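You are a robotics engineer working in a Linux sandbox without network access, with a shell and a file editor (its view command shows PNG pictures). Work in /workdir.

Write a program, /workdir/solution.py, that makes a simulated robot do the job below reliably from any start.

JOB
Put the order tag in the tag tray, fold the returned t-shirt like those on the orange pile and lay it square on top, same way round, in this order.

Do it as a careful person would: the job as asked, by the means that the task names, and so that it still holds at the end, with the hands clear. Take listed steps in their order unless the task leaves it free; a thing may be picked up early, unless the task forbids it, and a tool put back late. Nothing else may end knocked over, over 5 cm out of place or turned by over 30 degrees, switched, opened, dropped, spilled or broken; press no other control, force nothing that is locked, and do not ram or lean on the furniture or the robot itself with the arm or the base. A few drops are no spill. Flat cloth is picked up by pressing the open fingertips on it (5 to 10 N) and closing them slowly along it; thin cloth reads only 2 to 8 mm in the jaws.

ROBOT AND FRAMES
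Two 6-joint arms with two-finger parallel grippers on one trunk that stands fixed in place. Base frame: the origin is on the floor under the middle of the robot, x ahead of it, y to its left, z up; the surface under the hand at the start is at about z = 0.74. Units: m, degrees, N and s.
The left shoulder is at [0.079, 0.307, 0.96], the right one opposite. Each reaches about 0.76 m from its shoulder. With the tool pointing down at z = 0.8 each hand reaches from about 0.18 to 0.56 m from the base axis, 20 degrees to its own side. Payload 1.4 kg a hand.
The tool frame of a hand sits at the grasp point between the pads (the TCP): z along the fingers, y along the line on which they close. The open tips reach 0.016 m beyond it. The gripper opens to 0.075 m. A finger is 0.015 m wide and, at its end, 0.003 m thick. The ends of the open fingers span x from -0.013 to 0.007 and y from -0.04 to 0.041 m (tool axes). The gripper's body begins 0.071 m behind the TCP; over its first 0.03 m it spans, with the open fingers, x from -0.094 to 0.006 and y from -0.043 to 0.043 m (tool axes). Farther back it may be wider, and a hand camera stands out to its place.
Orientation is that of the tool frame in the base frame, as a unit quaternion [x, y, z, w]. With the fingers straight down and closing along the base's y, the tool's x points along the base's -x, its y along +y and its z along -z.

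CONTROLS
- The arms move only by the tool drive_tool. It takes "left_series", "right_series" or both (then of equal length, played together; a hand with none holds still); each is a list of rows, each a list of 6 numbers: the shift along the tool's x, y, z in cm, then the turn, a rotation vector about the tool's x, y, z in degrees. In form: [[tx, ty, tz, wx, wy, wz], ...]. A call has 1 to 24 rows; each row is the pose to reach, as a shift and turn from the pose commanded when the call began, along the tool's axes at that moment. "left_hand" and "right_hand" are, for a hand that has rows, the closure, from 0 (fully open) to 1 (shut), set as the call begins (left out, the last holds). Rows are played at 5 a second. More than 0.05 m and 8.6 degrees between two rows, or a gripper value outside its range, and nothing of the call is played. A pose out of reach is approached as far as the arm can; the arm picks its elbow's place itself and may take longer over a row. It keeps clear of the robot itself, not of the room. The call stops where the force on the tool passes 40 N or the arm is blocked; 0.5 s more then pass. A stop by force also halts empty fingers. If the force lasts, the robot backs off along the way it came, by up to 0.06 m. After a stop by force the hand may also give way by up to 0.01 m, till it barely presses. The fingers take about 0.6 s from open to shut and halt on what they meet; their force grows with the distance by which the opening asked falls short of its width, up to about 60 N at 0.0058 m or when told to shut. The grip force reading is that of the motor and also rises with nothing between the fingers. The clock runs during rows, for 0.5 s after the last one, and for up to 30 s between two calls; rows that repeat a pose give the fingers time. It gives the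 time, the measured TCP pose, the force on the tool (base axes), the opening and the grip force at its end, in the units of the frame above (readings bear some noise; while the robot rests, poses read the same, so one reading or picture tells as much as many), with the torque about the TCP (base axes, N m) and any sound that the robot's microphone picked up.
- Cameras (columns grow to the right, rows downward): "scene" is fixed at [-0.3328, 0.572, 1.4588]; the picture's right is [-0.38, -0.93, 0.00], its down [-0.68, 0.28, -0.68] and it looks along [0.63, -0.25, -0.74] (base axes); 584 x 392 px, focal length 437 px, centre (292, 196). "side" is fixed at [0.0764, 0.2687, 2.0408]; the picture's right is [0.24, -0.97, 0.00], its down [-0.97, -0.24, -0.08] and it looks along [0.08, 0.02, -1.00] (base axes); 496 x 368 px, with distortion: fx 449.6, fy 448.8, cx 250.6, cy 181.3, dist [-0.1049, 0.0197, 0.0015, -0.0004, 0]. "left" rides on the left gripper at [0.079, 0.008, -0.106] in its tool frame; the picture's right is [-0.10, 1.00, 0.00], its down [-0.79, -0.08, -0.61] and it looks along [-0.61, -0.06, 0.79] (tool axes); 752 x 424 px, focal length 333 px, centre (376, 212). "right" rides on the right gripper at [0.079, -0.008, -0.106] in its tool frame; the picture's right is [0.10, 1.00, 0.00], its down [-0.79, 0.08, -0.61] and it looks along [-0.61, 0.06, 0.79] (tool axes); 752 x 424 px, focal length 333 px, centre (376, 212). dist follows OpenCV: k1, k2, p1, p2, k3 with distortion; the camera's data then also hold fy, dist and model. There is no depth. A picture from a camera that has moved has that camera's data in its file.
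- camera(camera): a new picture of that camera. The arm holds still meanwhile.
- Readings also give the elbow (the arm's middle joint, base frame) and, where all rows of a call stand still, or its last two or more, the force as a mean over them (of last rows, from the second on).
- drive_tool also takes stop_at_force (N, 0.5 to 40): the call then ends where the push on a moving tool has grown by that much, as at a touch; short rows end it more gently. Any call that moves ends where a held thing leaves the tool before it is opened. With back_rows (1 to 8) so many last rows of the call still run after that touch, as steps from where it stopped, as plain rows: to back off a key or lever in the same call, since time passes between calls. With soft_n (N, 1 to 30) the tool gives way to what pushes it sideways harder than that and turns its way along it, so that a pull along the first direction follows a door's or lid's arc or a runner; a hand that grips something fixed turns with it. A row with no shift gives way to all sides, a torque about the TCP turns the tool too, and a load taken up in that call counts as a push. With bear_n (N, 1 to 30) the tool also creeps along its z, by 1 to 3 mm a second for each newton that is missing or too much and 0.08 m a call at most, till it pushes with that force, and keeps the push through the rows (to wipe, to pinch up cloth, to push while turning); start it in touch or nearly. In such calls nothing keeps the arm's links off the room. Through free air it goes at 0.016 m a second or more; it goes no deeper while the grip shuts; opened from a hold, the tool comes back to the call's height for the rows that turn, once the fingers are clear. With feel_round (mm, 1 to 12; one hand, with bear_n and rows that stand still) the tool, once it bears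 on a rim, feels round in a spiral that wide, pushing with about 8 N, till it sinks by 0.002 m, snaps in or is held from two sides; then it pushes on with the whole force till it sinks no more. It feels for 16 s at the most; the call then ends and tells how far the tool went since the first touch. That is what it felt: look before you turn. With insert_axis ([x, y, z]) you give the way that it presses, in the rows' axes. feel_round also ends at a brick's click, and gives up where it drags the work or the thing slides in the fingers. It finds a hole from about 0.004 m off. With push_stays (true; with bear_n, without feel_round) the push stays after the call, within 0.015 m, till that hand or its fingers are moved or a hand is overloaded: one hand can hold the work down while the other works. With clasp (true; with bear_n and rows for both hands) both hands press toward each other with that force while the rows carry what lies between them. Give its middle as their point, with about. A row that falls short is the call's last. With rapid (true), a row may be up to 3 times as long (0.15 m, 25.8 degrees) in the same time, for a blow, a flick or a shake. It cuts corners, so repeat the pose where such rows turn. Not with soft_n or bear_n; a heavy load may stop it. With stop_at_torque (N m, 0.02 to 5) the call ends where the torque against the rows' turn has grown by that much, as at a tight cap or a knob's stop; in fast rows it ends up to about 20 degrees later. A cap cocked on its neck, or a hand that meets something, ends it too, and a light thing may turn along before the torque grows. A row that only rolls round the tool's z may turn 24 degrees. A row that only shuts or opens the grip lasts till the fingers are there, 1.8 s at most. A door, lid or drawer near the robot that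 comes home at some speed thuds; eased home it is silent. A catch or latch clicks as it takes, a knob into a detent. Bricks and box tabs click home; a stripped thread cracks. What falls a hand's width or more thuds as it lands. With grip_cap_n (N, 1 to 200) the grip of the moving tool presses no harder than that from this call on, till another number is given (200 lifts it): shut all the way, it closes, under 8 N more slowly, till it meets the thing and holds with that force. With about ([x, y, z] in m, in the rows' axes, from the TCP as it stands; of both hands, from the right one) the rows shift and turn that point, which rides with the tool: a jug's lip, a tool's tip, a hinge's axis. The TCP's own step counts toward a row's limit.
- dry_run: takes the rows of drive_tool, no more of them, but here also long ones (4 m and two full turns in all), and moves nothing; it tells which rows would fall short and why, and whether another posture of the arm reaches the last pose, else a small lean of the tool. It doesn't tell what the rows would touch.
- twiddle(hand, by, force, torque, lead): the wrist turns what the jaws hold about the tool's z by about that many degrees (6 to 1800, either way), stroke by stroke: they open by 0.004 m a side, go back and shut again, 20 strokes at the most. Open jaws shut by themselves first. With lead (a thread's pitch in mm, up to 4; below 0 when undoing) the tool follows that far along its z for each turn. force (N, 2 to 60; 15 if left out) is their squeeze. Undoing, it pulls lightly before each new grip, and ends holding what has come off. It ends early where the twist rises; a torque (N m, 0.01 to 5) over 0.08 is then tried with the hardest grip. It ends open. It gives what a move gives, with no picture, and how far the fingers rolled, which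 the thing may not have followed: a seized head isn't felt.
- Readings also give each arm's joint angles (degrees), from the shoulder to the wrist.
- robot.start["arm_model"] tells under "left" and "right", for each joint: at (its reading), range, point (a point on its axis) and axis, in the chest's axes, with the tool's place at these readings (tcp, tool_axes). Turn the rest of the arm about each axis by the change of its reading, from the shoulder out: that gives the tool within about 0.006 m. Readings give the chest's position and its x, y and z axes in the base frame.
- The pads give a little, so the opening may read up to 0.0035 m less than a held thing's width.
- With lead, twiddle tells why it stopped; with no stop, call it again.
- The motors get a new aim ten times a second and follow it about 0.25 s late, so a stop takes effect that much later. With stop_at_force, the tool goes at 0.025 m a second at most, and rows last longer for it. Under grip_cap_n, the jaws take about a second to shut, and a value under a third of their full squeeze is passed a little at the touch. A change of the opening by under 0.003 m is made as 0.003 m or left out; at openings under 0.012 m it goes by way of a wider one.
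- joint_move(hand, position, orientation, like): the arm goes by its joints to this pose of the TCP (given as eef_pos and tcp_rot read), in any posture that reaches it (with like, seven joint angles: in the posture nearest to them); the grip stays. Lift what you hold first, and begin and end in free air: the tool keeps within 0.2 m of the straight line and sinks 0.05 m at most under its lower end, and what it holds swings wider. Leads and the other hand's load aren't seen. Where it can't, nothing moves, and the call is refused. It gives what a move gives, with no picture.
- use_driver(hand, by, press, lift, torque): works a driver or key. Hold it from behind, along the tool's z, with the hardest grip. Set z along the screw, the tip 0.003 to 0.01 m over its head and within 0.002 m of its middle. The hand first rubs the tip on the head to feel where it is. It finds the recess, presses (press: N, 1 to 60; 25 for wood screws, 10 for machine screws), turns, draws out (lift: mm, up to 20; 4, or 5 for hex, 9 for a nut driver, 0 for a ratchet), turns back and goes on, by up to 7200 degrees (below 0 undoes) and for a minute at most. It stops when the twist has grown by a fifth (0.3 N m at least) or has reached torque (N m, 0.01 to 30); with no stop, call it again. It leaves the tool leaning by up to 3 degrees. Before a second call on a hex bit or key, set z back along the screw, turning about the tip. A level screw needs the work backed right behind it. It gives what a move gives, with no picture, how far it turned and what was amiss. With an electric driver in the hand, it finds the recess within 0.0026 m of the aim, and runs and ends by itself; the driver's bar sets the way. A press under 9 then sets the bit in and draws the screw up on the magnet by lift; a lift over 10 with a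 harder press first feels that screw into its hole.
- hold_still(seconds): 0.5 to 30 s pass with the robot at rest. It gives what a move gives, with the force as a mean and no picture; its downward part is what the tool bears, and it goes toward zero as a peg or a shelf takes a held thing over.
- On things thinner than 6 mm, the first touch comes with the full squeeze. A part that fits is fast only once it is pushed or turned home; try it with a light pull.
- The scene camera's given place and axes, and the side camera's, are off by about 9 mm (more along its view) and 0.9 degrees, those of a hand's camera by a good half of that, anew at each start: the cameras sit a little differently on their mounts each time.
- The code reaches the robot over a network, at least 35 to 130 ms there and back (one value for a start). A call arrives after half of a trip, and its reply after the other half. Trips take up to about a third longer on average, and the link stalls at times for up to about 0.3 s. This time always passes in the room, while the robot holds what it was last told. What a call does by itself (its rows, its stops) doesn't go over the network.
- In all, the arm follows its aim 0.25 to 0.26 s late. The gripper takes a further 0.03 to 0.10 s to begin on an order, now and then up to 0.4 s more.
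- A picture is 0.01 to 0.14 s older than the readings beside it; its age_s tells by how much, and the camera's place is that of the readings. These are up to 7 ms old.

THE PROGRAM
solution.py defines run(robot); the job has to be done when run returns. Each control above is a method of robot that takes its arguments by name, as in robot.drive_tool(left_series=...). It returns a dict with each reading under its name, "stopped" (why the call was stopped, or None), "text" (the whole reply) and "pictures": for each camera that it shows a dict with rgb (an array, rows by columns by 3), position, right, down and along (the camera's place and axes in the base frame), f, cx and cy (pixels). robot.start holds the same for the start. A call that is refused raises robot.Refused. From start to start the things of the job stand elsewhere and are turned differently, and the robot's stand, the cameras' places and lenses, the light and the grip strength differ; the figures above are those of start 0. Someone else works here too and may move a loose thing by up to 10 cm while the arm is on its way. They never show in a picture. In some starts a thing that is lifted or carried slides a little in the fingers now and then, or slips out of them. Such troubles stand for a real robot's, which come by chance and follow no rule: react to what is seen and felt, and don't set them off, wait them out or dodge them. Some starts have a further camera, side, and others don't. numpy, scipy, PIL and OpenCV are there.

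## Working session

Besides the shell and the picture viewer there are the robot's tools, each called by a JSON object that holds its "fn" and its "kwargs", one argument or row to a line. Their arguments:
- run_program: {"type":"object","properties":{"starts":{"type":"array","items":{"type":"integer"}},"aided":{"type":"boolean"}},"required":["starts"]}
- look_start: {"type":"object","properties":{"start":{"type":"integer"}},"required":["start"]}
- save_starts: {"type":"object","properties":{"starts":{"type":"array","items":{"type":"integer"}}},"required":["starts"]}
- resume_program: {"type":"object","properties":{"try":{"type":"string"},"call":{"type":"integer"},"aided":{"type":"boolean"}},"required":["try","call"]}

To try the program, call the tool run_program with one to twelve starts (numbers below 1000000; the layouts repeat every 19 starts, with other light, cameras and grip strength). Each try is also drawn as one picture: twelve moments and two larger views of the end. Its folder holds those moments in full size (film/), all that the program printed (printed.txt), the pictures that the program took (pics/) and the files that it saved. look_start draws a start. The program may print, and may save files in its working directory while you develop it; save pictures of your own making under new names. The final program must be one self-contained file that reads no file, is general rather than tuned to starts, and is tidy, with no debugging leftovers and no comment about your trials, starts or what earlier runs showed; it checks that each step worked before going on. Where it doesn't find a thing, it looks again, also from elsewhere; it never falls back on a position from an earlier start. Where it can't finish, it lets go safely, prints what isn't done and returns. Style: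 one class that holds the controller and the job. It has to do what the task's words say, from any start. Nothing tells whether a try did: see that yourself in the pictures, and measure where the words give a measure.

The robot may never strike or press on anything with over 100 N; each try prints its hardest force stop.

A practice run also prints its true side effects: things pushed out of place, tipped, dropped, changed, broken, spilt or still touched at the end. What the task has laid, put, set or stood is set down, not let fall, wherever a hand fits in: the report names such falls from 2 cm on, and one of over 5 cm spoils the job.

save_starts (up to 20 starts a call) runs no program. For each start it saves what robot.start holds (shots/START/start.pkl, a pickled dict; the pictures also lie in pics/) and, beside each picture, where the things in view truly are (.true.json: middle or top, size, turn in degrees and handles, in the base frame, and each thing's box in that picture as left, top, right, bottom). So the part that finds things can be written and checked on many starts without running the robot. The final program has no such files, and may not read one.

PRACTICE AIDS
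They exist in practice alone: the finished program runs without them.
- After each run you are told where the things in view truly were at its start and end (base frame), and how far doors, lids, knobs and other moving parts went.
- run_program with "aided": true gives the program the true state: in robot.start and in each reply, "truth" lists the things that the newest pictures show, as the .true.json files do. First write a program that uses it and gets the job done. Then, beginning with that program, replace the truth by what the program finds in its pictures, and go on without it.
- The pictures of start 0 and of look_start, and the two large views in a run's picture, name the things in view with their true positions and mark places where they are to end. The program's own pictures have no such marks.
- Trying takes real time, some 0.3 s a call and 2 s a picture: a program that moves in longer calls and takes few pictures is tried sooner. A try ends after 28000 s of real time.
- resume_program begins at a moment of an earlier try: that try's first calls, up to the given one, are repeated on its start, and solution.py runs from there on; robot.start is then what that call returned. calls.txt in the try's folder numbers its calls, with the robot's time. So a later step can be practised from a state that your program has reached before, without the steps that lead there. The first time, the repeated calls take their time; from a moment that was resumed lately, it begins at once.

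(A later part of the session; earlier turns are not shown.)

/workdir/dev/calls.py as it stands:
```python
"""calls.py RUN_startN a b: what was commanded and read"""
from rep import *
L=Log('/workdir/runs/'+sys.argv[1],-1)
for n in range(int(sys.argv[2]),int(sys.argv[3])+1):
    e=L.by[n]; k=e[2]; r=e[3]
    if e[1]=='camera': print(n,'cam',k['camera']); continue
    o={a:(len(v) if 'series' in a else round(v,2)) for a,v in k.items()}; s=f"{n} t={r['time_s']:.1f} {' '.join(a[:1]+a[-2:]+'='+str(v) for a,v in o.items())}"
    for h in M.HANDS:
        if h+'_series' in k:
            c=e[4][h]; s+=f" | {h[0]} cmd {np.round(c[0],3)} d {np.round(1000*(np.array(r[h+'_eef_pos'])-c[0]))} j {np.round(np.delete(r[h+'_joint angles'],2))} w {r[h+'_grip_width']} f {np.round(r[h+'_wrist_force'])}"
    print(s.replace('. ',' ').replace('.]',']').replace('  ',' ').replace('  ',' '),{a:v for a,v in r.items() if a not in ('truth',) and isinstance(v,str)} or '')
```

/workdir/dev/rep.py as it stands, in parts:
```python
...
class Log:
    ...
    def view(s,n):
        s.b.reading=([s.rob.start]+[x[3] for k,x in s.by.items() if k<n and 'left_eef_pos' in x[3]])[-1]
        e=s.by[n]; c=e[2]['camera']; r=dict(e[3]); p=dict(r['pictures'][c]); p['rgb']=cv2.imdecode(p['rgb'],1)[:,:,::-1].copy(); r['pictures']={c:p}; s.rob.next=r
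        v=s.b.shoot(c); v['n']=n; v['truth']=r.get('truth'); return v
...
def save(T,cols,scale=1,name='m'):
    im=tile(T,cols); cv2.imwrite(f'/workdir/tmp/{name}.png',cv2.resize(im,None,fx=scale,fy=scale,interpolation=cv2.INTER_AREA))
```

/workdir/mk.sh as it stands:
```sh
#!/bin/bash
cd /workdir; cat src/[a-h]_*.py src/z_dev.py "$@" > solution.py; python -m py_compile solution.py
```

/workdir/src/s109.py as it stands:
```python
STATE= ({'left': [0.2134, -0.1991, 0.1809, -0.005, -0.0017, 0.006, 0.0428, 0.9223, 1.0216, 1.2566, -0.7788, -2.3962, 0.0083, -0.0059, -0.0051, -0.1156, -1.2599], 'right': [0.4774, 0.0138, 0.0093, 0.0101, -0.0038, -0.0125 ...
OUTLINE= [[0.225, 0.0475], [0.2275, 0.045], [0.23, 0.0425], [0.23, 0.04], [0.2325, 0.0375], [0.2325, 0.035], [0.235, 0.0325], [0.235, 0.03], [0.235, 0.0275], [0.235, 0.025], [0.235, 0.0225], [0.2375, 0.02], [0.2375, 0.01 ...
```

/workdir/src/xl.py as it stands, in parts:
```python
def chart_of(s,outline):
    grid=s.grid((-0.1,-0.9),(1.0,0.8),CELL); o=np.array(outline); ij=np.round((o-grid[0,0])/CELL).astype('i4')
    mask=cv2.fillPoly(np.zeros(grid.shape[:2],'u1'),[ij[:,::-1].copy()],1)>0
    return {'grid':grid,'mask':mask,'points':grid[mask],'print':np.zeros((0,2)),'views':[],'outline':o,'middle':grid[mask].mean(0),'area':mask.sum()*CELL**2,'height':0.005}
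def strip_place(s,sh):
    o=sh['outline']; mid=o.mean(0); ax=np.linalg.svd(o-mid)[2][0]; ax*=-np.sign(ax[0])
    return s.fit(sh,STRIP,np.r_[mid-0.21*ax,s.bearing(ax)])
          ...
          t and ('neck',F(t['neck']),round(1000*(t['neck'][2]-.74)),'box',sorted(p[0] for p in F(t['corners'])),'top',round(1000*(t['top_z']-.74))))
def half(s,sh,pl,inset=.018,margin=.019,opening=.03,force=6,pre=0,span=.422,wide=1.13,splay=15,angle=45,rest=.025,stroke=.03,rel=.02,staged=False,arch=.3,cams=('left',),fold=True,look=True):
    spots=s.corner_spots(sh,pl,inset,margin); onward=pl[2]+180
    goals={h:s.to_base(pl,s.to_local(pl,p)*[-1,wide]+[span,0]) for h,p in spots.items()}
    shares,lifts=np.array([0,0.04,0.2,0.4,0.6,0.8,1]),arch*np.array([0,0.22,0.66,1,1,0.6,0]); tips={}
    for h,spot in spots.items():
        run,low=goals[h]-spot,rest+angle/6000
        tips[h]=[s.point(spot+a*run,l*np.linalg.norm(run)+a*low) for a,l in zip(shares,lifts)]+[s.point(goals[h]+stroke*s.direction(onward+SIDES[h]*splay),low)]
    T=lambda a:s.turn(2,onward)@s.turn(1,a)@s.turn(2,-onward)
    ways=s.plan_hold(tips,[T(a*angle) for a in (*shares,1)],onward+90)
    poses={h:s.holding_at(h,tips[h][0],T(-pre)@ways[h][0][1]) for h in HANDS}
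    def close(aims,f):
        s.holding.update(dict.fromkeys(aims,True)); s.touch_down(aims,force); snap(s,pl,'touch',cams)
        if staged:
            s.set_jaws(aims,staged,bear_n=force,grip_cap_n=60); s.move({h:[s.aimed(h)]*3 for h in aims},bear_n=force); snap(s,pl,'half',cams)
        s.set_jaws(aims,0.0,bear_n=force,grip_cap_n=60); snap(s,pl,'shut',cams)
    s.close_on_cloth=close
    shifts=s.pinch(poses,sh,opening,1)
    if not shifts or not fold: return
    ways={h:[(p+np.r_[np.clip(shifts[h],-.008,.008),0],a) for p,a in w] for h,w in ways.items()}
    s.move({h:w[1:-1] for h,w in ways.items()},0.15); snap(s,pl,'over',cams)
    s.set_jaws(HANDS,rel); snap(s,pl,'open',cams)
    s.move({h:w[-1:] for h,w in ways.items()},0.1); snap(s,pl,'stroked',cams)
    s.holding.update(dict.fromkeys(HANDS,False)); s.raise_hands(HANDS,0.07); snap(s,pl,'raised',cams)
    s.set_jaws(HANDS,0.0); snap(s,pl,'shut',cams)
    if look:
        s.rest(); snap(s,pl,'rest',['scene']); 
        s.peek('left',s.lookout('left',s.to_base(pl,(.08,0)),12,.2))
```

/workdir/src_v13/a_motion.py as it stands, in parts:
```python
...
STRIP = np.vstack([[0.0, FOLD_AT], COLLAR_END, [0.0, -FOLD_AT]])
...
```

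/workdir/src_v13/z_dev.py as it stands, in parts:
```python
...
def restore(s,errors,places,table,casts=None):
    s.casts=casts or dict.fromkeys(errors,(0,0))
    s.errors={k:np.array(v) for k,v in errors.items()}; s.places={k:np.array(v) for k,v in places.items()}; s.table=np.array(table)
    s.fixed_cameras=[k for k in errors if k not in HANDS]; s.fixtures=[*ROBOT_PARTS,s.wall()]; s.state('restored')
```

```bash
cd /workdir; d=$(ls -dt runs/* | head -1); echo $d; cat $d/printed.txt | cut -c1-250; cat $d/trace.txt | cut -c1-250
```

```text
runs/043_start109
touch 9 tips [[405, -73, 2], [415, 67, 8]] w [298, 298] f [10, 7] ('neck', [419, 7], 2, 'box', [-7, 5, 406, 427], 'top', 38)
shut 12 tips [[400, -69, 1], [411, 63, 7]] w [0, 21] f [8, 8] ('neck', [421, 9], 2, 'box', [-7, 5, 386, 410], 'top', 36)
[10] t=732/46 EMPTY ['left']
[14] t=734/57 pinch left [0.263 0.096] shift [-1.  3.] miss [ 1. -1. 29.] tilt 20 w 0.038
[14] t=734/57 pinch right [ 0.249 -0.044] shift [-1. -3.] miss [1. 4. 7.] tilt 5 w 0.002
[14] t=734/57 end
```

```bash
cd /workdir; cat dev/pics.py; cd dev; OMP_NUM_THREADS=1 python pics.py 043_start109 3,8,11,4,9,12 3 0.85; OMP_NUM_THREADS=1 python calls.py 043_start109 1 14
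```

```text
"""pics.py RUN_startN n1,n2,... [cols] [scale]: logged pictures at or after these calls"""
from rep import *
L=Log('/workdir/runs/'+sys.argv[1],-1); N=[min(k for k in L.shots if k>=int(n)) for n in sys.argv[2].split(',')]
T=[cv2.putText(np.ascontiguousarray(L.view(n)['rgb'][:,:,::-1]),str(n),(5,20),0,.7,(0,255,255),2) for n in N]
save(T,int(sys.argv[3]) if len(sys.argv)>3 else 2,float(sys.argv[4]) if len(sys.argv)>4 else 1)
1 t=720.2 rid=1 les=14 lnd=0.6 | l cmd [0.262 0.094 0.812] d [-3 -4 -0] j [ 43 13 131 28 71 -59] w 0.03 f [0 1 2] 
2 t=722.5 rid=1 res=9 rnd=0.6 | r cmd [ 0.254 -0.025 0.802] d [-6 1 1] j [ 46 23 121 35 86 97] w 0.03 f [-1 -0 1] 
3 cam left
4 cam right
5 t=723.8 les=2 res=2 | l cmd [0.261 0.097 0.776] d [-0 -4 1] j [ 42 19 134 19 71 -60] w 0.03 f [-0 0 1] | r cmd [ 0.253 -0.028 0.766] d [-4 1 2] j [ 46 29 123 27 86 97] w 0.03 f [-0 1 1] 
6 t=724.6 les=1 res=1 | l cmd [0.261 0.1 0.766] d [ 1 -3 1] j [ 41 20 134 17 71 -61] w 0.03 f [-0 0 1] | r cmd [ 0.258 -0.029 0.755] d [-7 0 4] j [ 45 31 122 26 85 96] w 0.0298 f [-1 -4 9] 
7 t=725.8 b_n=6 les=3 res=3 | l cmd [0.261 0.1 0.766] d [-0 -5 -2] j [ 42 21 134 16 71 -61] w 0.0298 f [-0 1 10] | r cmd [ 0.258 -0.029 0.755] d [-7 1 4] j [ 45 31 122 26 85 96] w 0.0298 f [-0 -2 7] 
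8 cam left
9 cam right
10 t=731.5 b_n=6 g_n=60 les=1 lnd=1.0 res=1 rnd=1.0 | l cmd [0.26 0.097 0.758] d [ 5 -5 5] j [ 42 22 134 15 71 -61] w 0.0 f [0 0 8] | r cmd [ 0.258 -0.028 0.754] d [-3 5 5] j [ 45 31 122 25 85 96] w 0.0021 f [ 0 -2 8] 
11 cam left
12 cam right
13 t=732.6 les=2 | l cmd [0.261 0.097 0.787] d [ 1 -1 4] j [ 42 16 133 22 71 -61] w 0.0 f [ 1 -1 -0] 
14 t=733.8 les=1 lnd=0.49 | l cmd [0.261 0.097 0.787] d [ 1 -1 4] j [ 42 16 133 22 71 -61] w 0.038 f [ 1 -0 -0] 
```

View /workdir/tmp/m.png

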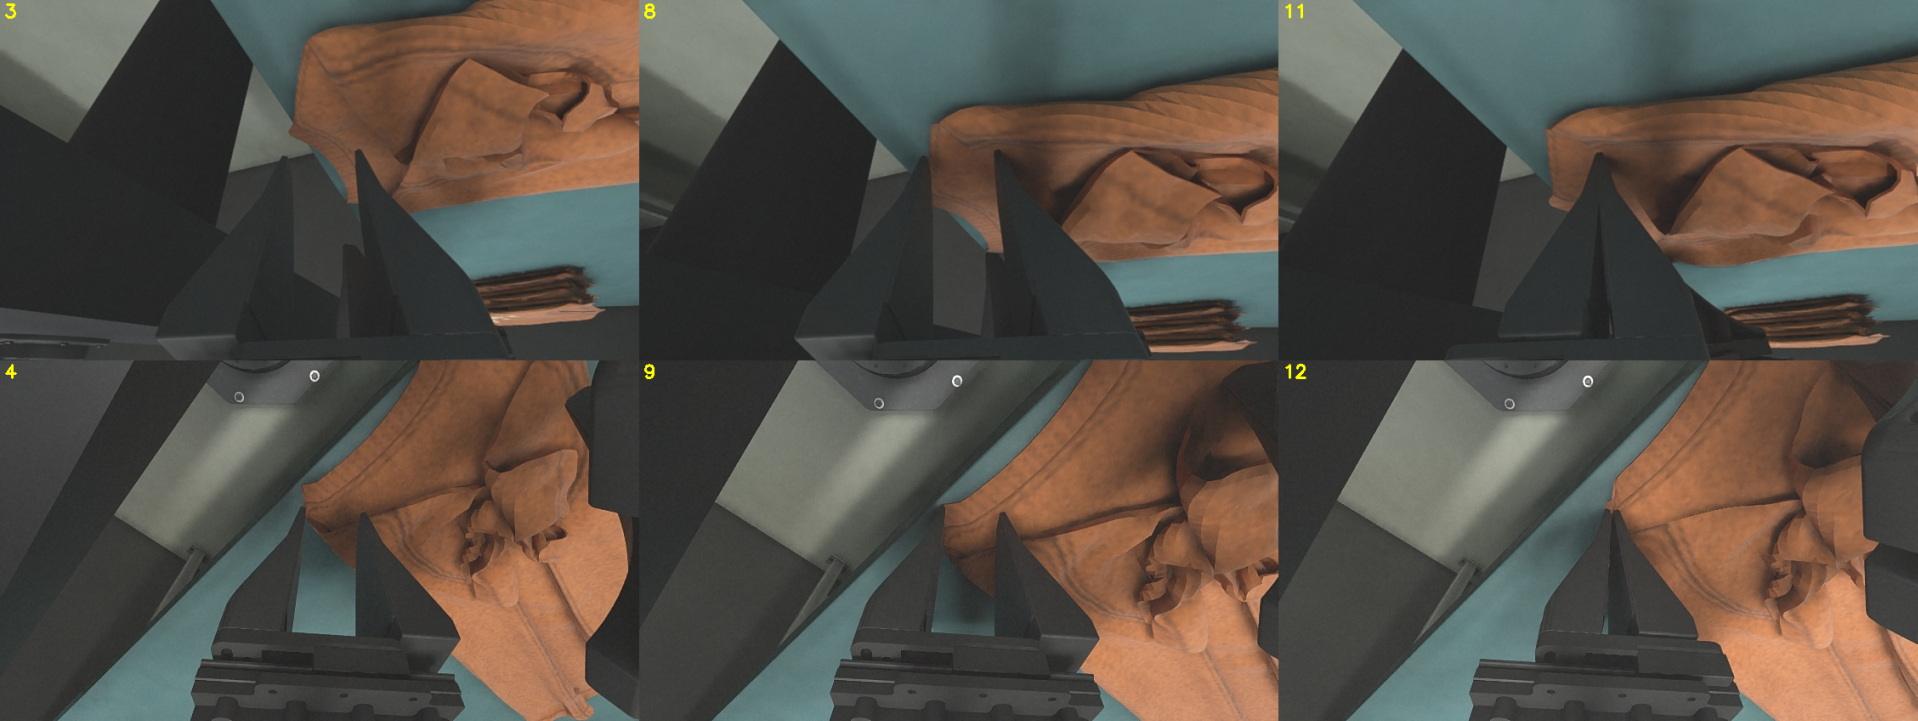

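```bash
cd /workdir; cat > src/x14.py <<'E'
def main(s):
    restore(s,*STATE); sh=chart_of(s,OUTLINE); pl=strip_place(s,sh)
    half(s,sh,pl,inset=.028,cams=('left','right'))
E
./mk.sh src/s109.py src/xl.py src/x14.py
cat > dev/last.sh <<'E'
#!/bin/bash
cd /workdir; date; d=$(ls -d runs/* | tail -1); echo $d; grep -v "^$" $d/trace.txt | cut -c1-200 | grep -v "end$"
cd dev; OMP_NUM_THREADS=1 python - $d <<'P'
from rep import *
L=Log('/workdir/'+sys.argv[1],-1); T=[]
for c in('left','right','scene'):
  for n in L.shots[2:]:
    if L.by[n][2]['camera']==c:
        im=L.view(n)['rgb'][:,:,::-1]; im=np.ascontiguousarray(im[:,100:652] if c!='scene' else im[:,:552]); T.append(cv2.putText(im,f'{c} {n}',(5,20),0,.7,(0,255,255),2))
save(T,4,.75)
P
E
chmod +x dev/last.sh
```

```text
(no output)
```

{"fn": "resume_program", "kwargs": {
  "try": "042_start109",
  "call": 463,
  "aided": true
}}

```text
start 109: the program ran to its end; ended at 735 s after 14 calls; force stops 0; side effects: rn tray was pushed out of place; rn tee is still touched; picture: runs/044_start109/film.png
truly, at the start (base frame, m): order tag middle [0.307, 0.264, 0.749], turned -46.0 degrees; tray top [0.52, 0.24, 0.744], turned -90.0 degrees; returned t-shirt middle [0.52, -0.15, 0.762], its own corners (two of the hem, then the upper outer ends) [[0.465, -0.158, 0.743], [0.525, -0.146, 0.742], [0.533, -0.219, 0.741], [0.51, -0.027, 0.741]], the middle of its top edge [0.574, -0.13, 0.742], 22% lying open; tag tray middle [0.52, 0.24, 0.757], turned -90.0 degrees
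truly, at the end (base frame, m): order tag middle [0.525, 0.407, 0.753], turned -93.0 degrees; tray top [0.523, 0.406, 0.744], turned -90.0 degrees; returned t-shirt middle [0.436, 0.028, 0.748], its own corners (two of the hem, then the upper outer ends) [[0.642, 0.05, 0.761], [0.667, -0.003, 0.761], [0.335, 0.042, 0.758], [0.314, 0.093, 0.761]], the middle of its top edge [0.239, 0.013, 0.742], 49% lying open; tag tray middle [0.523, 0.406, 0.757], turned -90.0 degrees
touch 9 tips [[395, -72, 3], [408, 68, 11]] w [298, 298] f [6, 8] ('neck', [420, 7], 2, 'box', [-7, 5, 407, 427], 'top', 38)
shut 12 tips [[391, -68, 3], [401, 64, 10]] w [21, 0] f [7, 8] ('neck', [422, 9], 2, 'box', [-7, 5, 411, 431], 'top', 37)
```

```bash
/workdir/dev/last.sh
```

```text
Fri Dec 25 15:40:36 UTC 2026
runs/044_start109
[10] t=733/44 EMPTY ['right']
[14] t=735/53 pinch left [0.269 0.098] shift [-2.  2.] miss [ 4. -4.  3.] tilt 28 w 0.002
[14] t=735/53 pinch right [ 0.261 -0.05 ] shift [-2. -4.] miss [-3. -0. 28.] tilt 28 w 0.038
```

View /workdir/tmp/m.png

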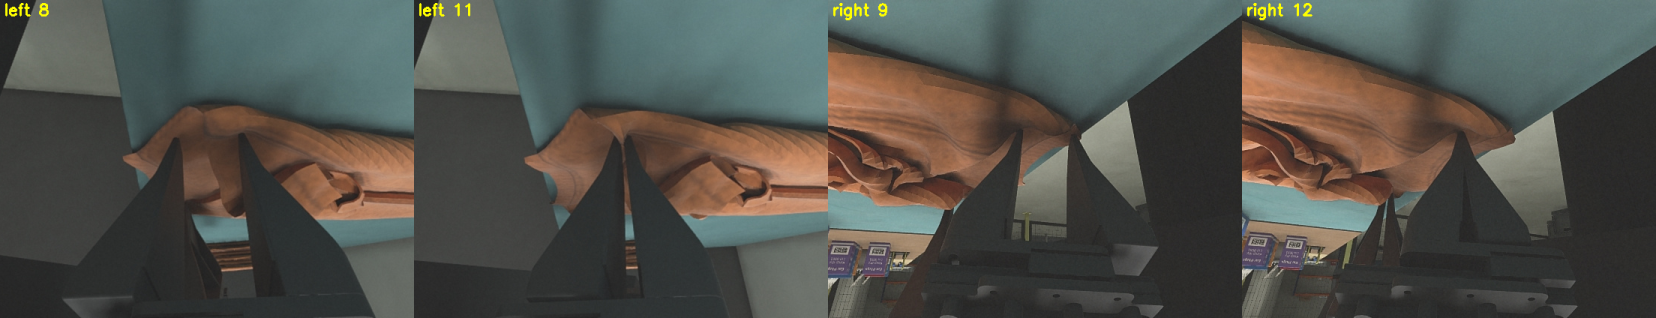

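```bash
cd /workdir; cat > src/x14.py <<'E'
def main(s):
    restore(s,*STATE); sh=chart_of(s,OUTLINE); pl=strip_place(s,sh)
    half(s,sh,pl,inset=.028,force=10,opening=.036,cams=('left','right'))
E
./mk.sh src/s109.py src/xl.py src/x14.py
```

```text
(no output)
```

{"fn": "resume_program", "kwargs": {
  "try": "042_start109",
  "call": 463,
  "aided": true
}}

```text
start 109: the program ran to its end; ended at 731 s after 14 calls; force stops 0; side effects: rn tray was pushed out of place; rn tee is still touched; picture: runs/045_start109/film.png
truly, at the start (base frame, m): order tag middle [0.307, 0.264, 0.749], turned -46.0 degrees; tray top [0.52, 0.24, 0.744], turned -90.0 degrees; returned t-shirt middle [0.52, -0.15, 0.762], its own corners (two of the hem, then the upper outer ends) [[0.465, -0.158, 0.743], [0.525, -0.146, 0.742], [0.533, -0.219, 0.741], [0.51, -0.027, 0.741]], the middle of its top edge [0.574, -0.13, 0.742], 22% lying open; tag tray middle [0.52, 0.24, 0.757], turned -90.0 degrees
truly, at the end (base frame, m): order tag middle [0.525, 0.407, 0.753], turned -93.0 degrees; tray top [0.523, 0.406, 0.744], turned -90.0 degrees; returned t-shirt middle [0.437, 0.028, 0.748], its own corners (two of the hem, then the upper outer ends) [[0.644, 0.05, 0.761], [0.667, -0.003, 0.761], [0.335, 0.042, 0.758], [0.318, 0.092, 0.76]], the middle of its top edge [0.239, 0.013, 0.742], 48% lying open; tag tray middle [0.523, 0.406, 0.757], turned -90.0 degrees
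touch 9 tips [[395, -71, 2], [409, 70, 11]] w [357, 357] f [17, 10] ('neck', [420, 7], 2, 'box', [-7, 5, 405, 427], 'top', 38)
shut 12 tips [[387, -68, 3], [401, 64, 10]] w [17, 0] f [10, 12] ('neck', [422, 8], 2, 'box', [-7, 5, 408, 431], 'top', 37)
```

```bash
/workdir/dev/last.sh
```

```text
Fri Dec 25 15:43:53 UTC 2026
runs/045_start109
[10] t=729/26 EMPTY ['right']
[14] t=731/36 pinch left [0.269 0.098] shift [-2.  2.] miss [ 7. -4.  3.] tilt 28 w 0.002
[14] t=731/36 pinch right [ 0.261 -0.05 ] shift [-3. -4.] miss [-3. -0. 27.] tilt 28 w 0.044
```

View /workdir/tmp/m.png

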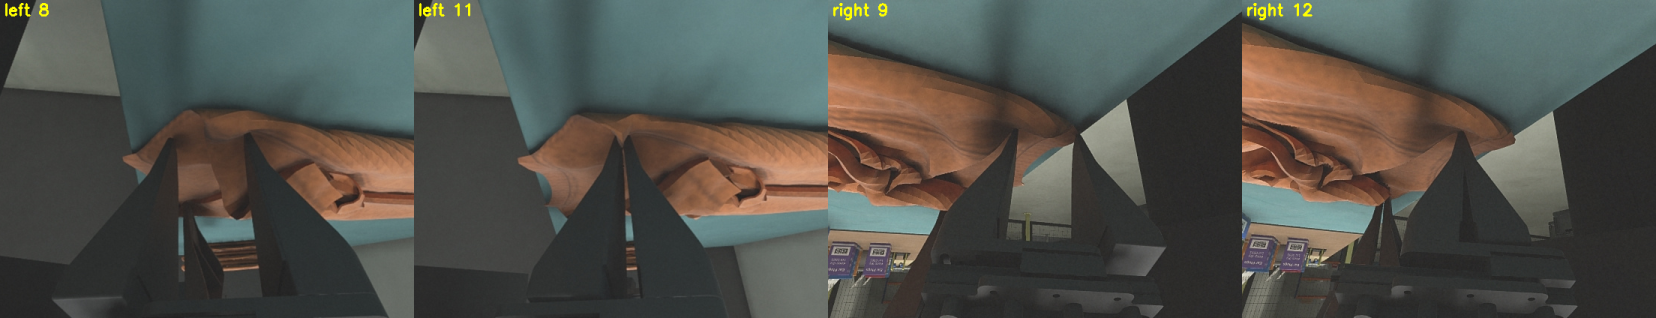

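```bash
cd /workdir; sed -i 's/look=True):/look=True,tries=3):/; s/s.pinch(poses,sh,opening,1)/s.pinch(poses,sh,opening,tries)/; s/snap(s,pl,.touch.,cams)/snap(s,pl,"touch",())/; s/grip_cap_n=60); snap(s,pl,.shut.,cams)/grip_cap_n=60); snap(s,pl,"shut",())/; s/s.set_jaws(HANDS,0.0); snap(s,pl,.shut.,cams)/s.set_jaws(HANDS,0.0)/' src/xl.py; cat > src/x14.py <<'E'
def main(s):
    restore(s,*STATE); sh=chart_of(s,OUTLINE); pl=strip_place(s,sh)
    half(s,sh,pl,inset=.024,cams=('left','right'))
E
./mk.sh src/s109.py src/xl.py src/x14.py
cat > tmp/t97.py <<'E'
import glob,re,collections
S=collections.Counter()
for f in sorted(glob.glob('/workdir/runs/0[34][0-9]_start*/trace.txt')):
    if not '036'<=f[14:17]<='042': continue
    stage='spread'; emp=[]
    for l in open(f):
        if ' FLAT' in l: stage='side'
        elif ' STRIP' in l: stage='half'
        elif 'PACKET True' in l: stage='carry'
        elif 'STEP' in l: stage='spread'
        elif 'EMPTY' in l: emp.append(l)
        elif ' pinch ' in l:
            h=l.split()[3]; k=sum(h in e for e in emp); w=float(l.split()[-1]); t=int(l.split()[-3])
            S[stage,k,'ok' if w<0.02 else 'fail']+=1; S[stage,'tilt',t//12*12,k>0]+=1
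        elif 'shirt area' in l or 'width' in l: emp=[]
for k in sorted(S,key=str): print(k,S[k])
E
python tmp/t97.py
```

```text
('carry', 'tilt', 0, False) 1
('carry', 'tilt', 12, False) 34
('carry', 'tilt', 12, True) 1
('carry', 'tilt', 24, False) 10
('carry', 'tilt', 36, False) 3
('carry', 'tilt', 36, True) 1
('carry', 0, 'ok') 48
('carry', 3, 'fail') 2
('half', 'tilt', 0, False) 3
('half', 'tilt', 0, True) 1
('half', 'tilt', 12, False) 36
('half', 'tilt', 12, True) 5
('half', 'tilt', 24, False) 37
('half', 'tilt', 24, True) 7
('half', 'tilt', 36, False) 39
('half', 'tilt', 36, True) 24
('half', 0, 'ok') 115
('half', 1, 'fail') 29
('half', 1, 'ok') 4
('half', 2, 'ok') 2
('half', 3, 'fail') 2
('side', 'tilt', 0, False) 17
('side', 'tilt', 12, False) 12
('side', 'tilt', 24, False) 5
('side', 'tilt', 36, False) 195
('side', 'tilt', 36, True) 8
('side', 0, 'ok') 229
('side', 1, 'fail') 4
('side', 1, 'ok') 4
('spread', 'tilt', 0, False) 352
('spread', 'tilt', 0, True) 27
('spread', 'tilt', 12, False) 196
('spread', 'tilt', 12, True) 23
('spread', 'tilt', 24, False) 116
('spread', 'tilt', 24, True) 6
('spread', 'tilt', 36, False) 193
('spread', 'tilt', 36, True) 6
('spread', 0, 'ok') 857
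('spread', 1, 'ok') 8
('spread', 2, 'ok') 2
('spread', 3, 'fail') 51
('spread', 3, 'ok') 1
```

{"fn": "resume_program", "kwargs": {
  "try": "042_start109",
  "call": 463,
  "aided": true
}}

```text
start 109: the program ran to its end; ended at 750 s after 26 calls; force stops 0; side effects: rn tray was pushed out of place; picture: runs/046_start109/film.png
truly, at the start (base frame, m): order tag middle [0.307, 0.264, 0.749], turned -46.0 degrees; tray top [0.52, 0.24, 0.744], turned -90.0 degrees; returned t-shirt middle [0.52, -0.15, 0.762], its own corners (two of the hem, then the upper outer ends) [[0.465, -0.158, 0.743], [0.525, -0.146, 0.742], [0.533, -0.219, 0.741], [0.51, -0.027, 0.741]], the middle of its top edge [0.574, -0.13, 0.742], 22% lying open; tag tray middle [0.52, 0.24, 0.757], turned -90.0 degrees
truly, at the end (base frame, m): order tag middle [0.525, 0.407, 0.753], turned -93.0 degrees; tray top [0.523, 0.406, 0.744], turned -90.0 degrees; returned t-shirt middle [0.578, 0.02, 0.756], its own corners (two of the hem, then the upper outer ends) [[0.65, 0.042, 0.757], [0.672, -0.002, 0.75], [0.58, -0.001, 0.751], [0.575, 0.119, 0.743]], the middle of its top edge [0.692, -0.006, 0.742], 26% lying open; folded orange t-shirt middle [0.431, -0.463, 0.792], turned -66.0 degrees; folded orange t-shirt middle [0.437, -0.473, 0.771], turned -65.0 degrees; folded orange t-shirt middle [0.44, -0.463, 0.75], turned -68.0 degrees; tag tray middle [0.523, 0.406, 0.757], turned -90.0 degrees
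touch 7 tips [[398, -74, 5], [409, 66, 9]] w [298, 298] f [6, 7] ('neck', [419, 6], 2, 'box', [-7, 5, 405, 428], 'top', 39)
shut 8 tips [[393, -72, 4], [407, 63, 9]] w [21, 21] f [9, 8] ('neck', [422, 12], 2, 'box', [-7, 5, 395, 409], 'top', 37)
over 11 tips [[26, -84, 37], [23, 76, 34]] w [19, 21] f [-1, 2] ('neck', [43, 22], 34, 'box', [-8, 4, 170, 182], 'top', 59)
open 14 tips [[27, -84, 36], [22, 76, 33]] w [199, 199] f [0, 0] ('neck', [44, 20], 33, 'box', [-11, 10, 171, 184], 'top', 56)
stroked 17 tips [[-2, -90, 38], [-8, 82, 36]] w [199, 199] f [0, 1] ('neck', [17, 22], 31, 'box', [-24, 8, 171, 184], 'top', 55)
raised 20 tips [[-5, -92, 104], [-7, 82, 103]] w [199, 199] f [-1, -1] ('neck', [-31, 12], 2, 'box', [-36, 2, 172, 185], 'top', 54)
rest 24 tips [[442, -455, 290], [413, 491, 291]] w [0, 0] f [1, 1] ('neck', [-31, 12], 2, 'box', [-36, 2, 173, 185], 'top', 54)
```

```bash
/workdir/dev/last.sh
```

```text
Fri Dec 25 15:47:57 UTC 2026
runs/046_start109
[8] t=730/35 pinch left [0.267 0.1  ] shift [-0.  5.] miss [ 5. -4.  4.] tilt 36 w 0.002
[8] t=730/35 pinch right [ 0.256 -0.046] shift [ 0. -3.] miss [-1.  4.  9.] tilt 12 w 0.002
```

View /workdir/tmp/m.png

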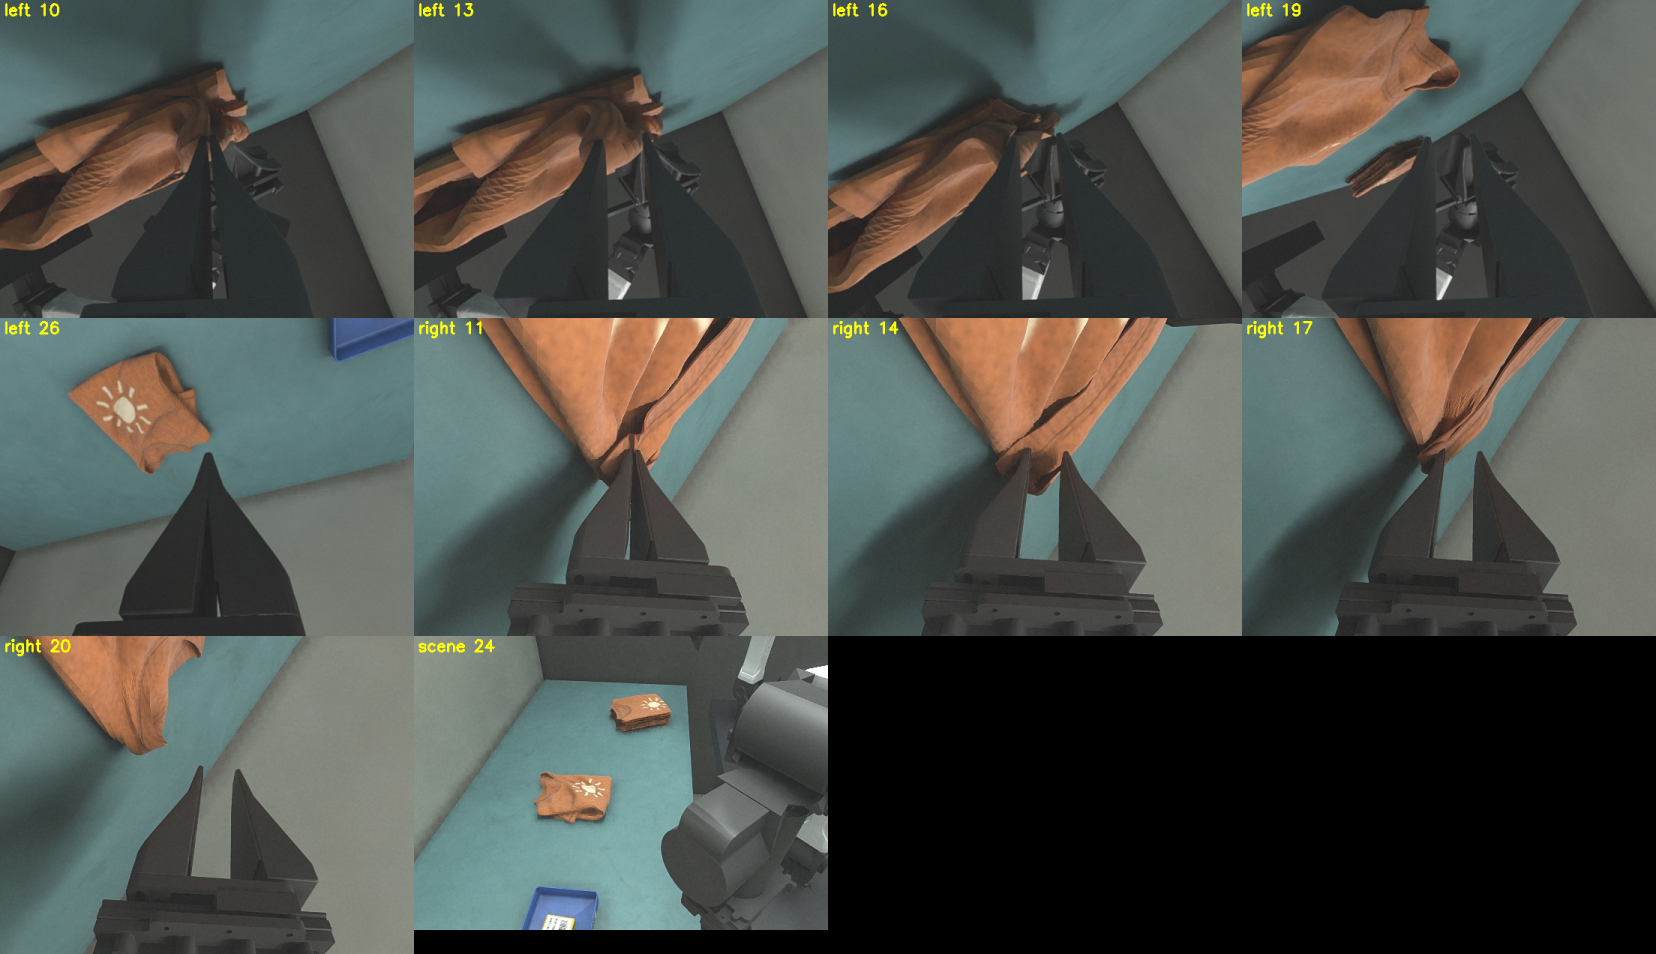

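```bash
cd /workdir/dev; cat folds.py | head -30; OMP_NUM_THREADS=1 python folds.py 042 103,105,112 0.002 7
```

```text
"""folds.py RUN starts [res]: the looks from FLAT on, one row per fold"""
from seq import *
R=[]; res=float(sys.argv[3]) if len(sys.argv)>3 else 0.0018; cols=int(sys.argv[4]) if len(sys.argv)>4 else 6
for s in sys.argv[2].split(','):
    d=f'/workdir/runs/{sys.argv[1]}_start{s}'; L=Log(d,-1); N=[n for n,t,x in L.data if t=='shirt']; P=panels(d,res=res,size=0.54)
    for n in [n for n,t,x in L.states if t=='flat']:
        i=max(k for k,m in enumerate(N) if m<=n); stop=min([m for m,t,x in L.states if m>n and t in('flat','slid','laid','end')]+[1e9])
        r=[P[k]() for k in range(i,len(N)) if N[k]<=stop][:cols]; R+=r+[0*r[0]]*(cols-len(r))
save(R,cols)
```

View /workdir/tmp/m.png

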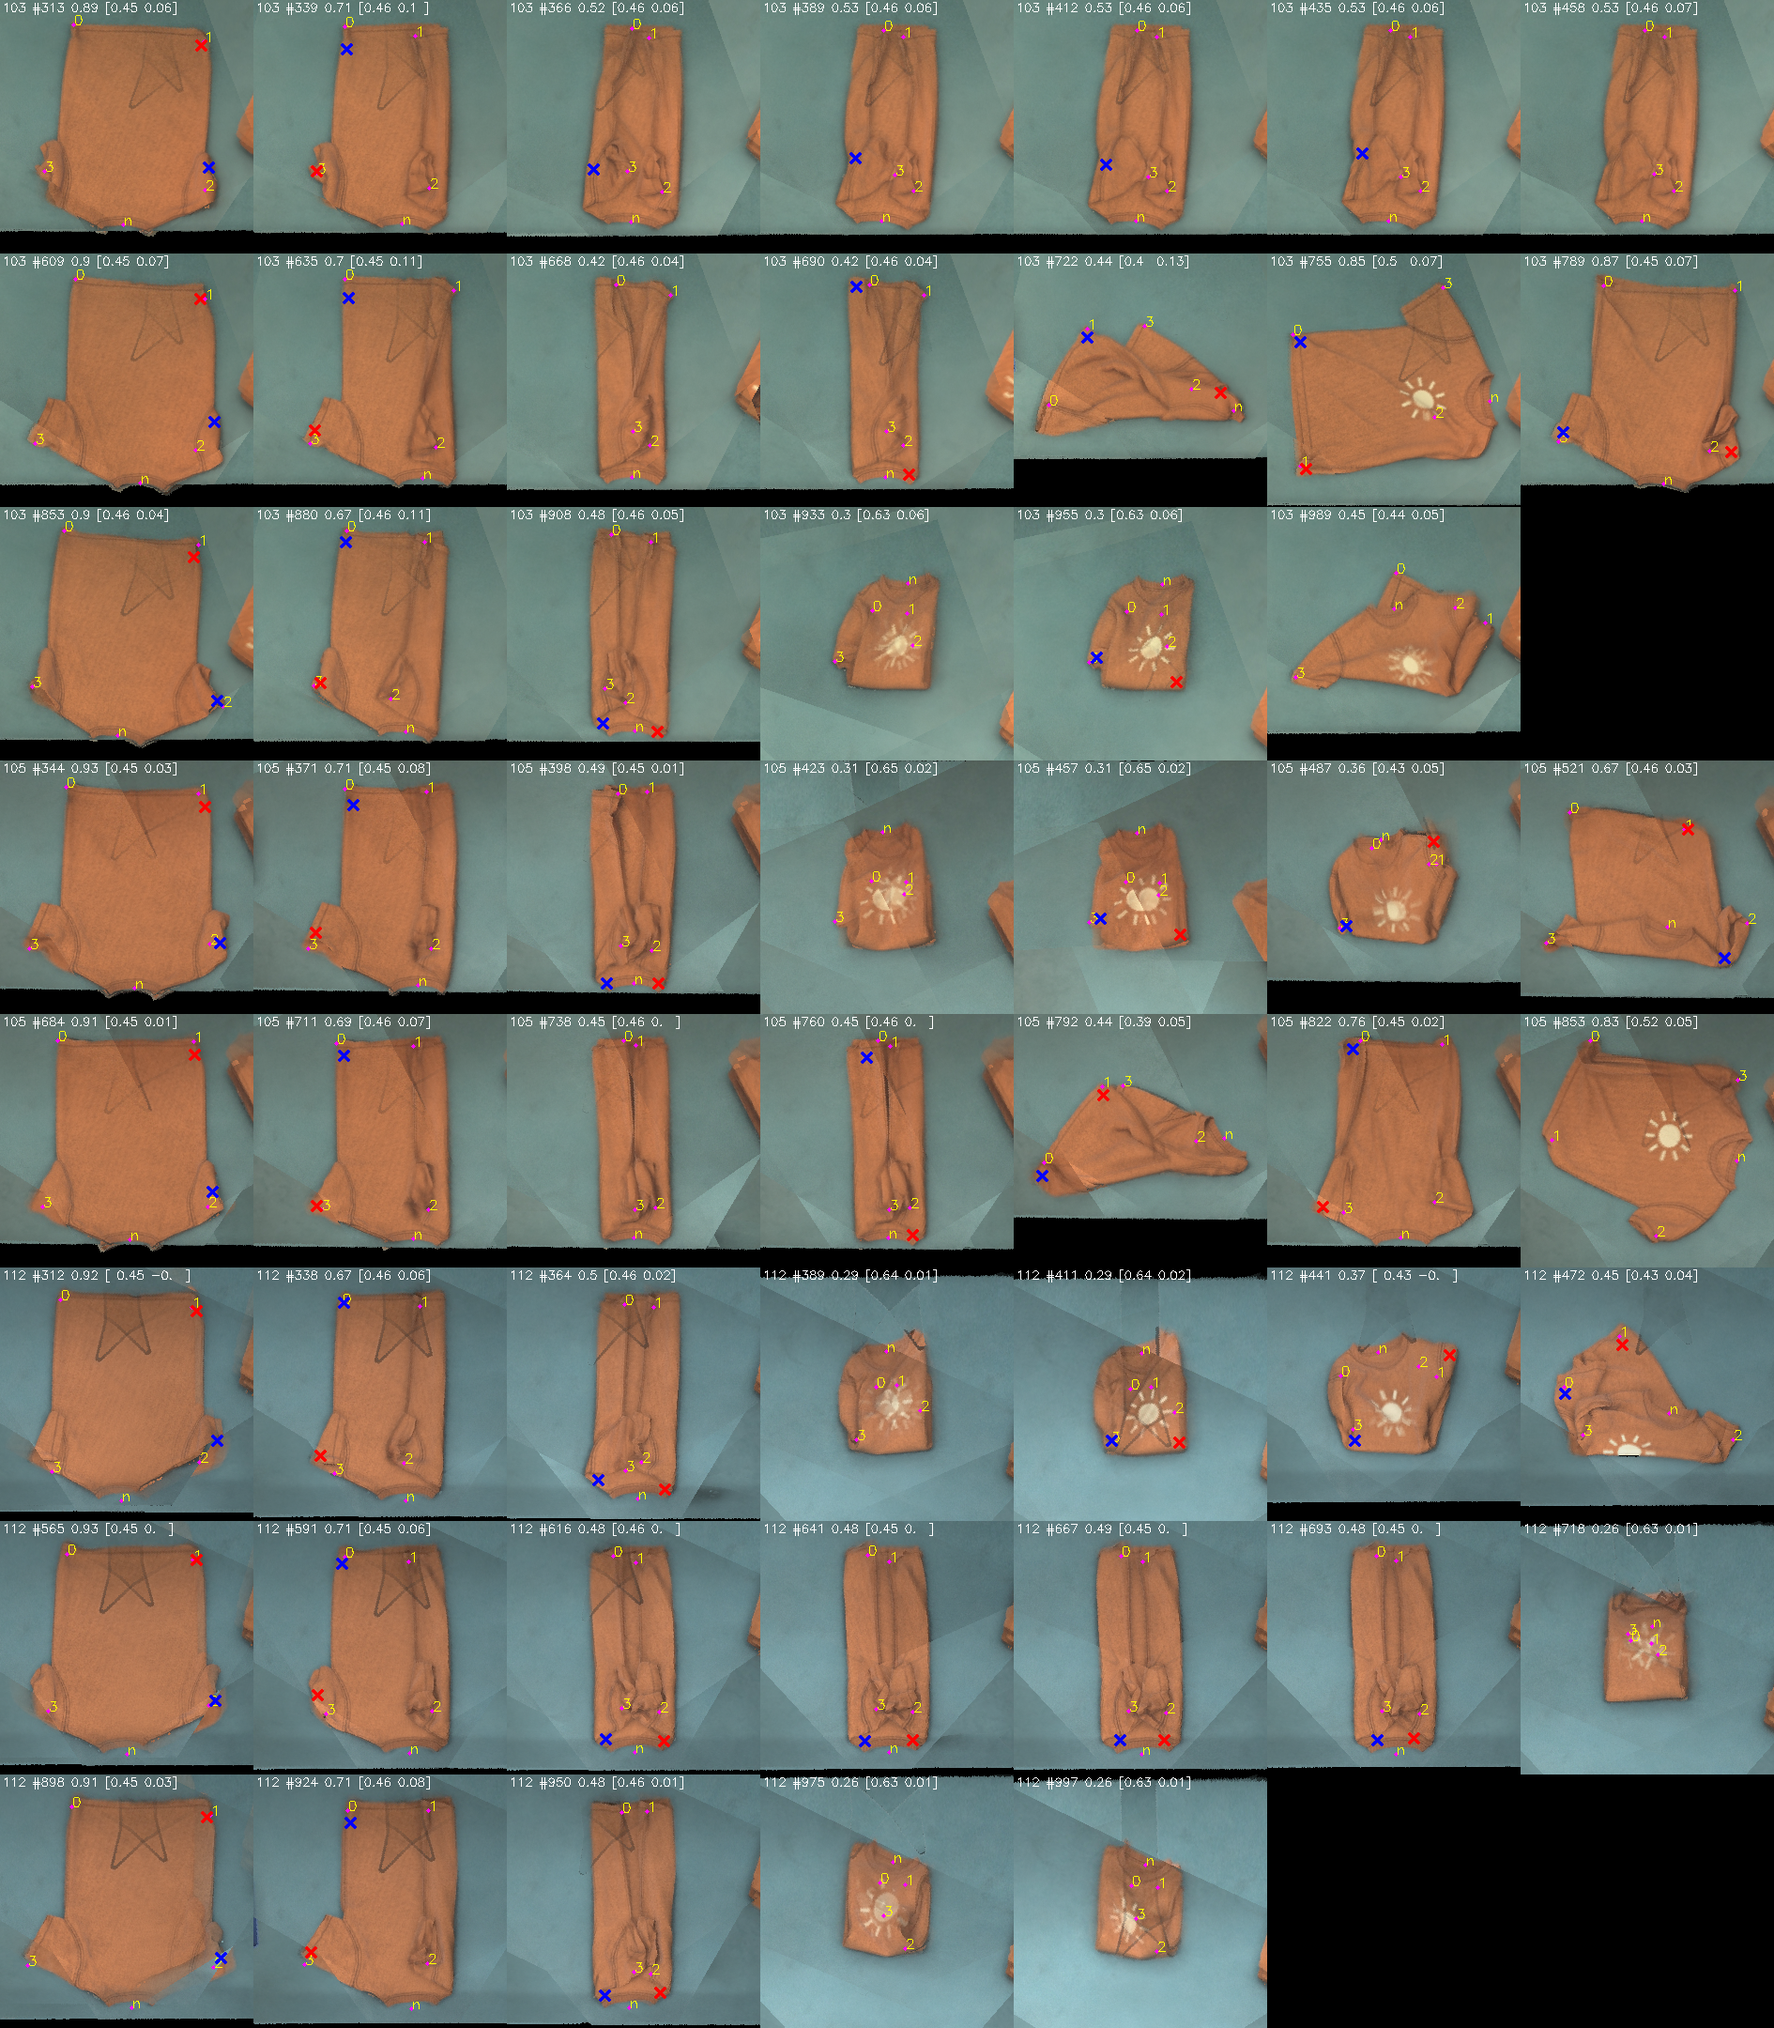

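```bash
cd /workdir; cat > src/x14.py <<'E'
def main(s):
    restore(s,*STATE); sh=chart_of(s,OUTLINE); pl=strip_place(s,sh)
    half(s,sh,pl,inset=.024,arch=.17,span=.424,cams=('left',))
E
./mk.sh src/s109.py src/xl.py src/x14.py
```

```text
(no output)
```

{"fn": "resume_program", "kwargs": {
  "try": "042_start109",
  "call": 463,
  "aided": true
}}

```text
start 109: the program ran to its end; ended at 749 s after 22 calls; force stops 0; side effects: rn tray was pushed out of place; picture: runs/047_start109/film.png
truly, at the start (base frame, m): order tag middle [0.307, 0.264, 0.749], turned -46.0 degrees; tray top [0.52, 0.24, 0.744], turned -90.0 degrees; returned t-shirt middle [0.52, -0.15, 0.762], its own corners (two of the hem, then the upper outer ends) [[0.465, -0.158, 0.743], [0.525, -0.146, 0.742], [0.533, -0.219, 0.741], [0.51, -0.027, 0.741]], the middle of its top edge [0.574, -0.13, 0.742], 22% lying open; tag tray middle [0.52, 0.24, 0.757], turned -90.0 degrees
truly, at the end (base frame, m): order tag middle [0.525, 0.407, 0.753], turned -93.0 degrees; tray top [0.523, 0.406, 0.744], turned -90.0 degrees; returned t-shirt middle [0.574, 0.022, 0.756], its own corners (two of the hem, then the upper outer ends) [[0.651, 0.04, 0.758], [0.671, -0.004, 0.747], [0.573, 0.023, 0.747], [0.574, 0.105, 0.756]], the middle of its top edge [0.677, -0.012, 0.751], 25% lying open; folded orange t-shirt middle [0.431, -0.463, 0.792], turned -66.0 degrees; folded orange t-shirt middle [0.437, -0.473, 0.771], turned -65.0 degrees; folded orange t-shirt middle [0.44, -0.463, 0.75], turned -68.0 degrees; tag tray middle [0.523, 0.406, 0.757], turned -90.0 degrees
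touch 7 tips [[397, -74, 4], [410, 66, 9]] w [298, 298] f [8, 8] ('neck', [420, 7], 2, 'box', [-7, 5, 405, 428], 'top', 38)
shut 8 tips [[392, -71, 4], [407, 64, 9]] w [21, 19] f [7, 8] ('neck', [421, 9], 2, 'box', [-7, 5, 408, 419], 'top', 37)
over 10 tips [[26, -85, 39], [25, 75, 37]] w [21, 17] f [0, 1] ('neck', [43, 23], 39, 'box', [-9, 10, 171, 188], 'top', 49)
open 12 tips [[26, -84, 38], [23, 74, 37]] w [199, 197] f [-1, 1] ('neck', [42, 25], 35, 'box', [-1, 11, 171, 188], 'top', 48)
stroked 14 tips [[0, -91, 36], [-6, 81, 36]] w [199, 197] f [0, 2] ('neck', [21, 27], 35, 'box', [-18, 9, 171, 188], 'top', 47)
raised 16 tips [[-4, -92, 103], [-5, 82, 103]] w [199, 197] f [-2, -2] ('neck', [12, 22], 45, 'box', [-15, 9, 171, 188], 'top', 65)
rest 20 tips [[442, -454, 288], [414, 491, 291]] w [0, 0] f [1, 1] ('neck', [-16, 18], 11, 'box', [-23, 4, 171, 188], 'top', 44)
```

```bash
/workdir/dev/last.sh
```

```text
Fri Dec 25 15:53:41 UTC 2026
runs/047_start109
[8] t=731/37 pinch left [0.267 0.1  ] shift [-0.  5.] miss [ 5. -5.  4.] tilt 36 w 0.002
[8] t=731/37 pinch right [ 0.256 -0.046] shift [-0. -2.] miss [-1.  3.  8.] tilt 12 w 0.002
```

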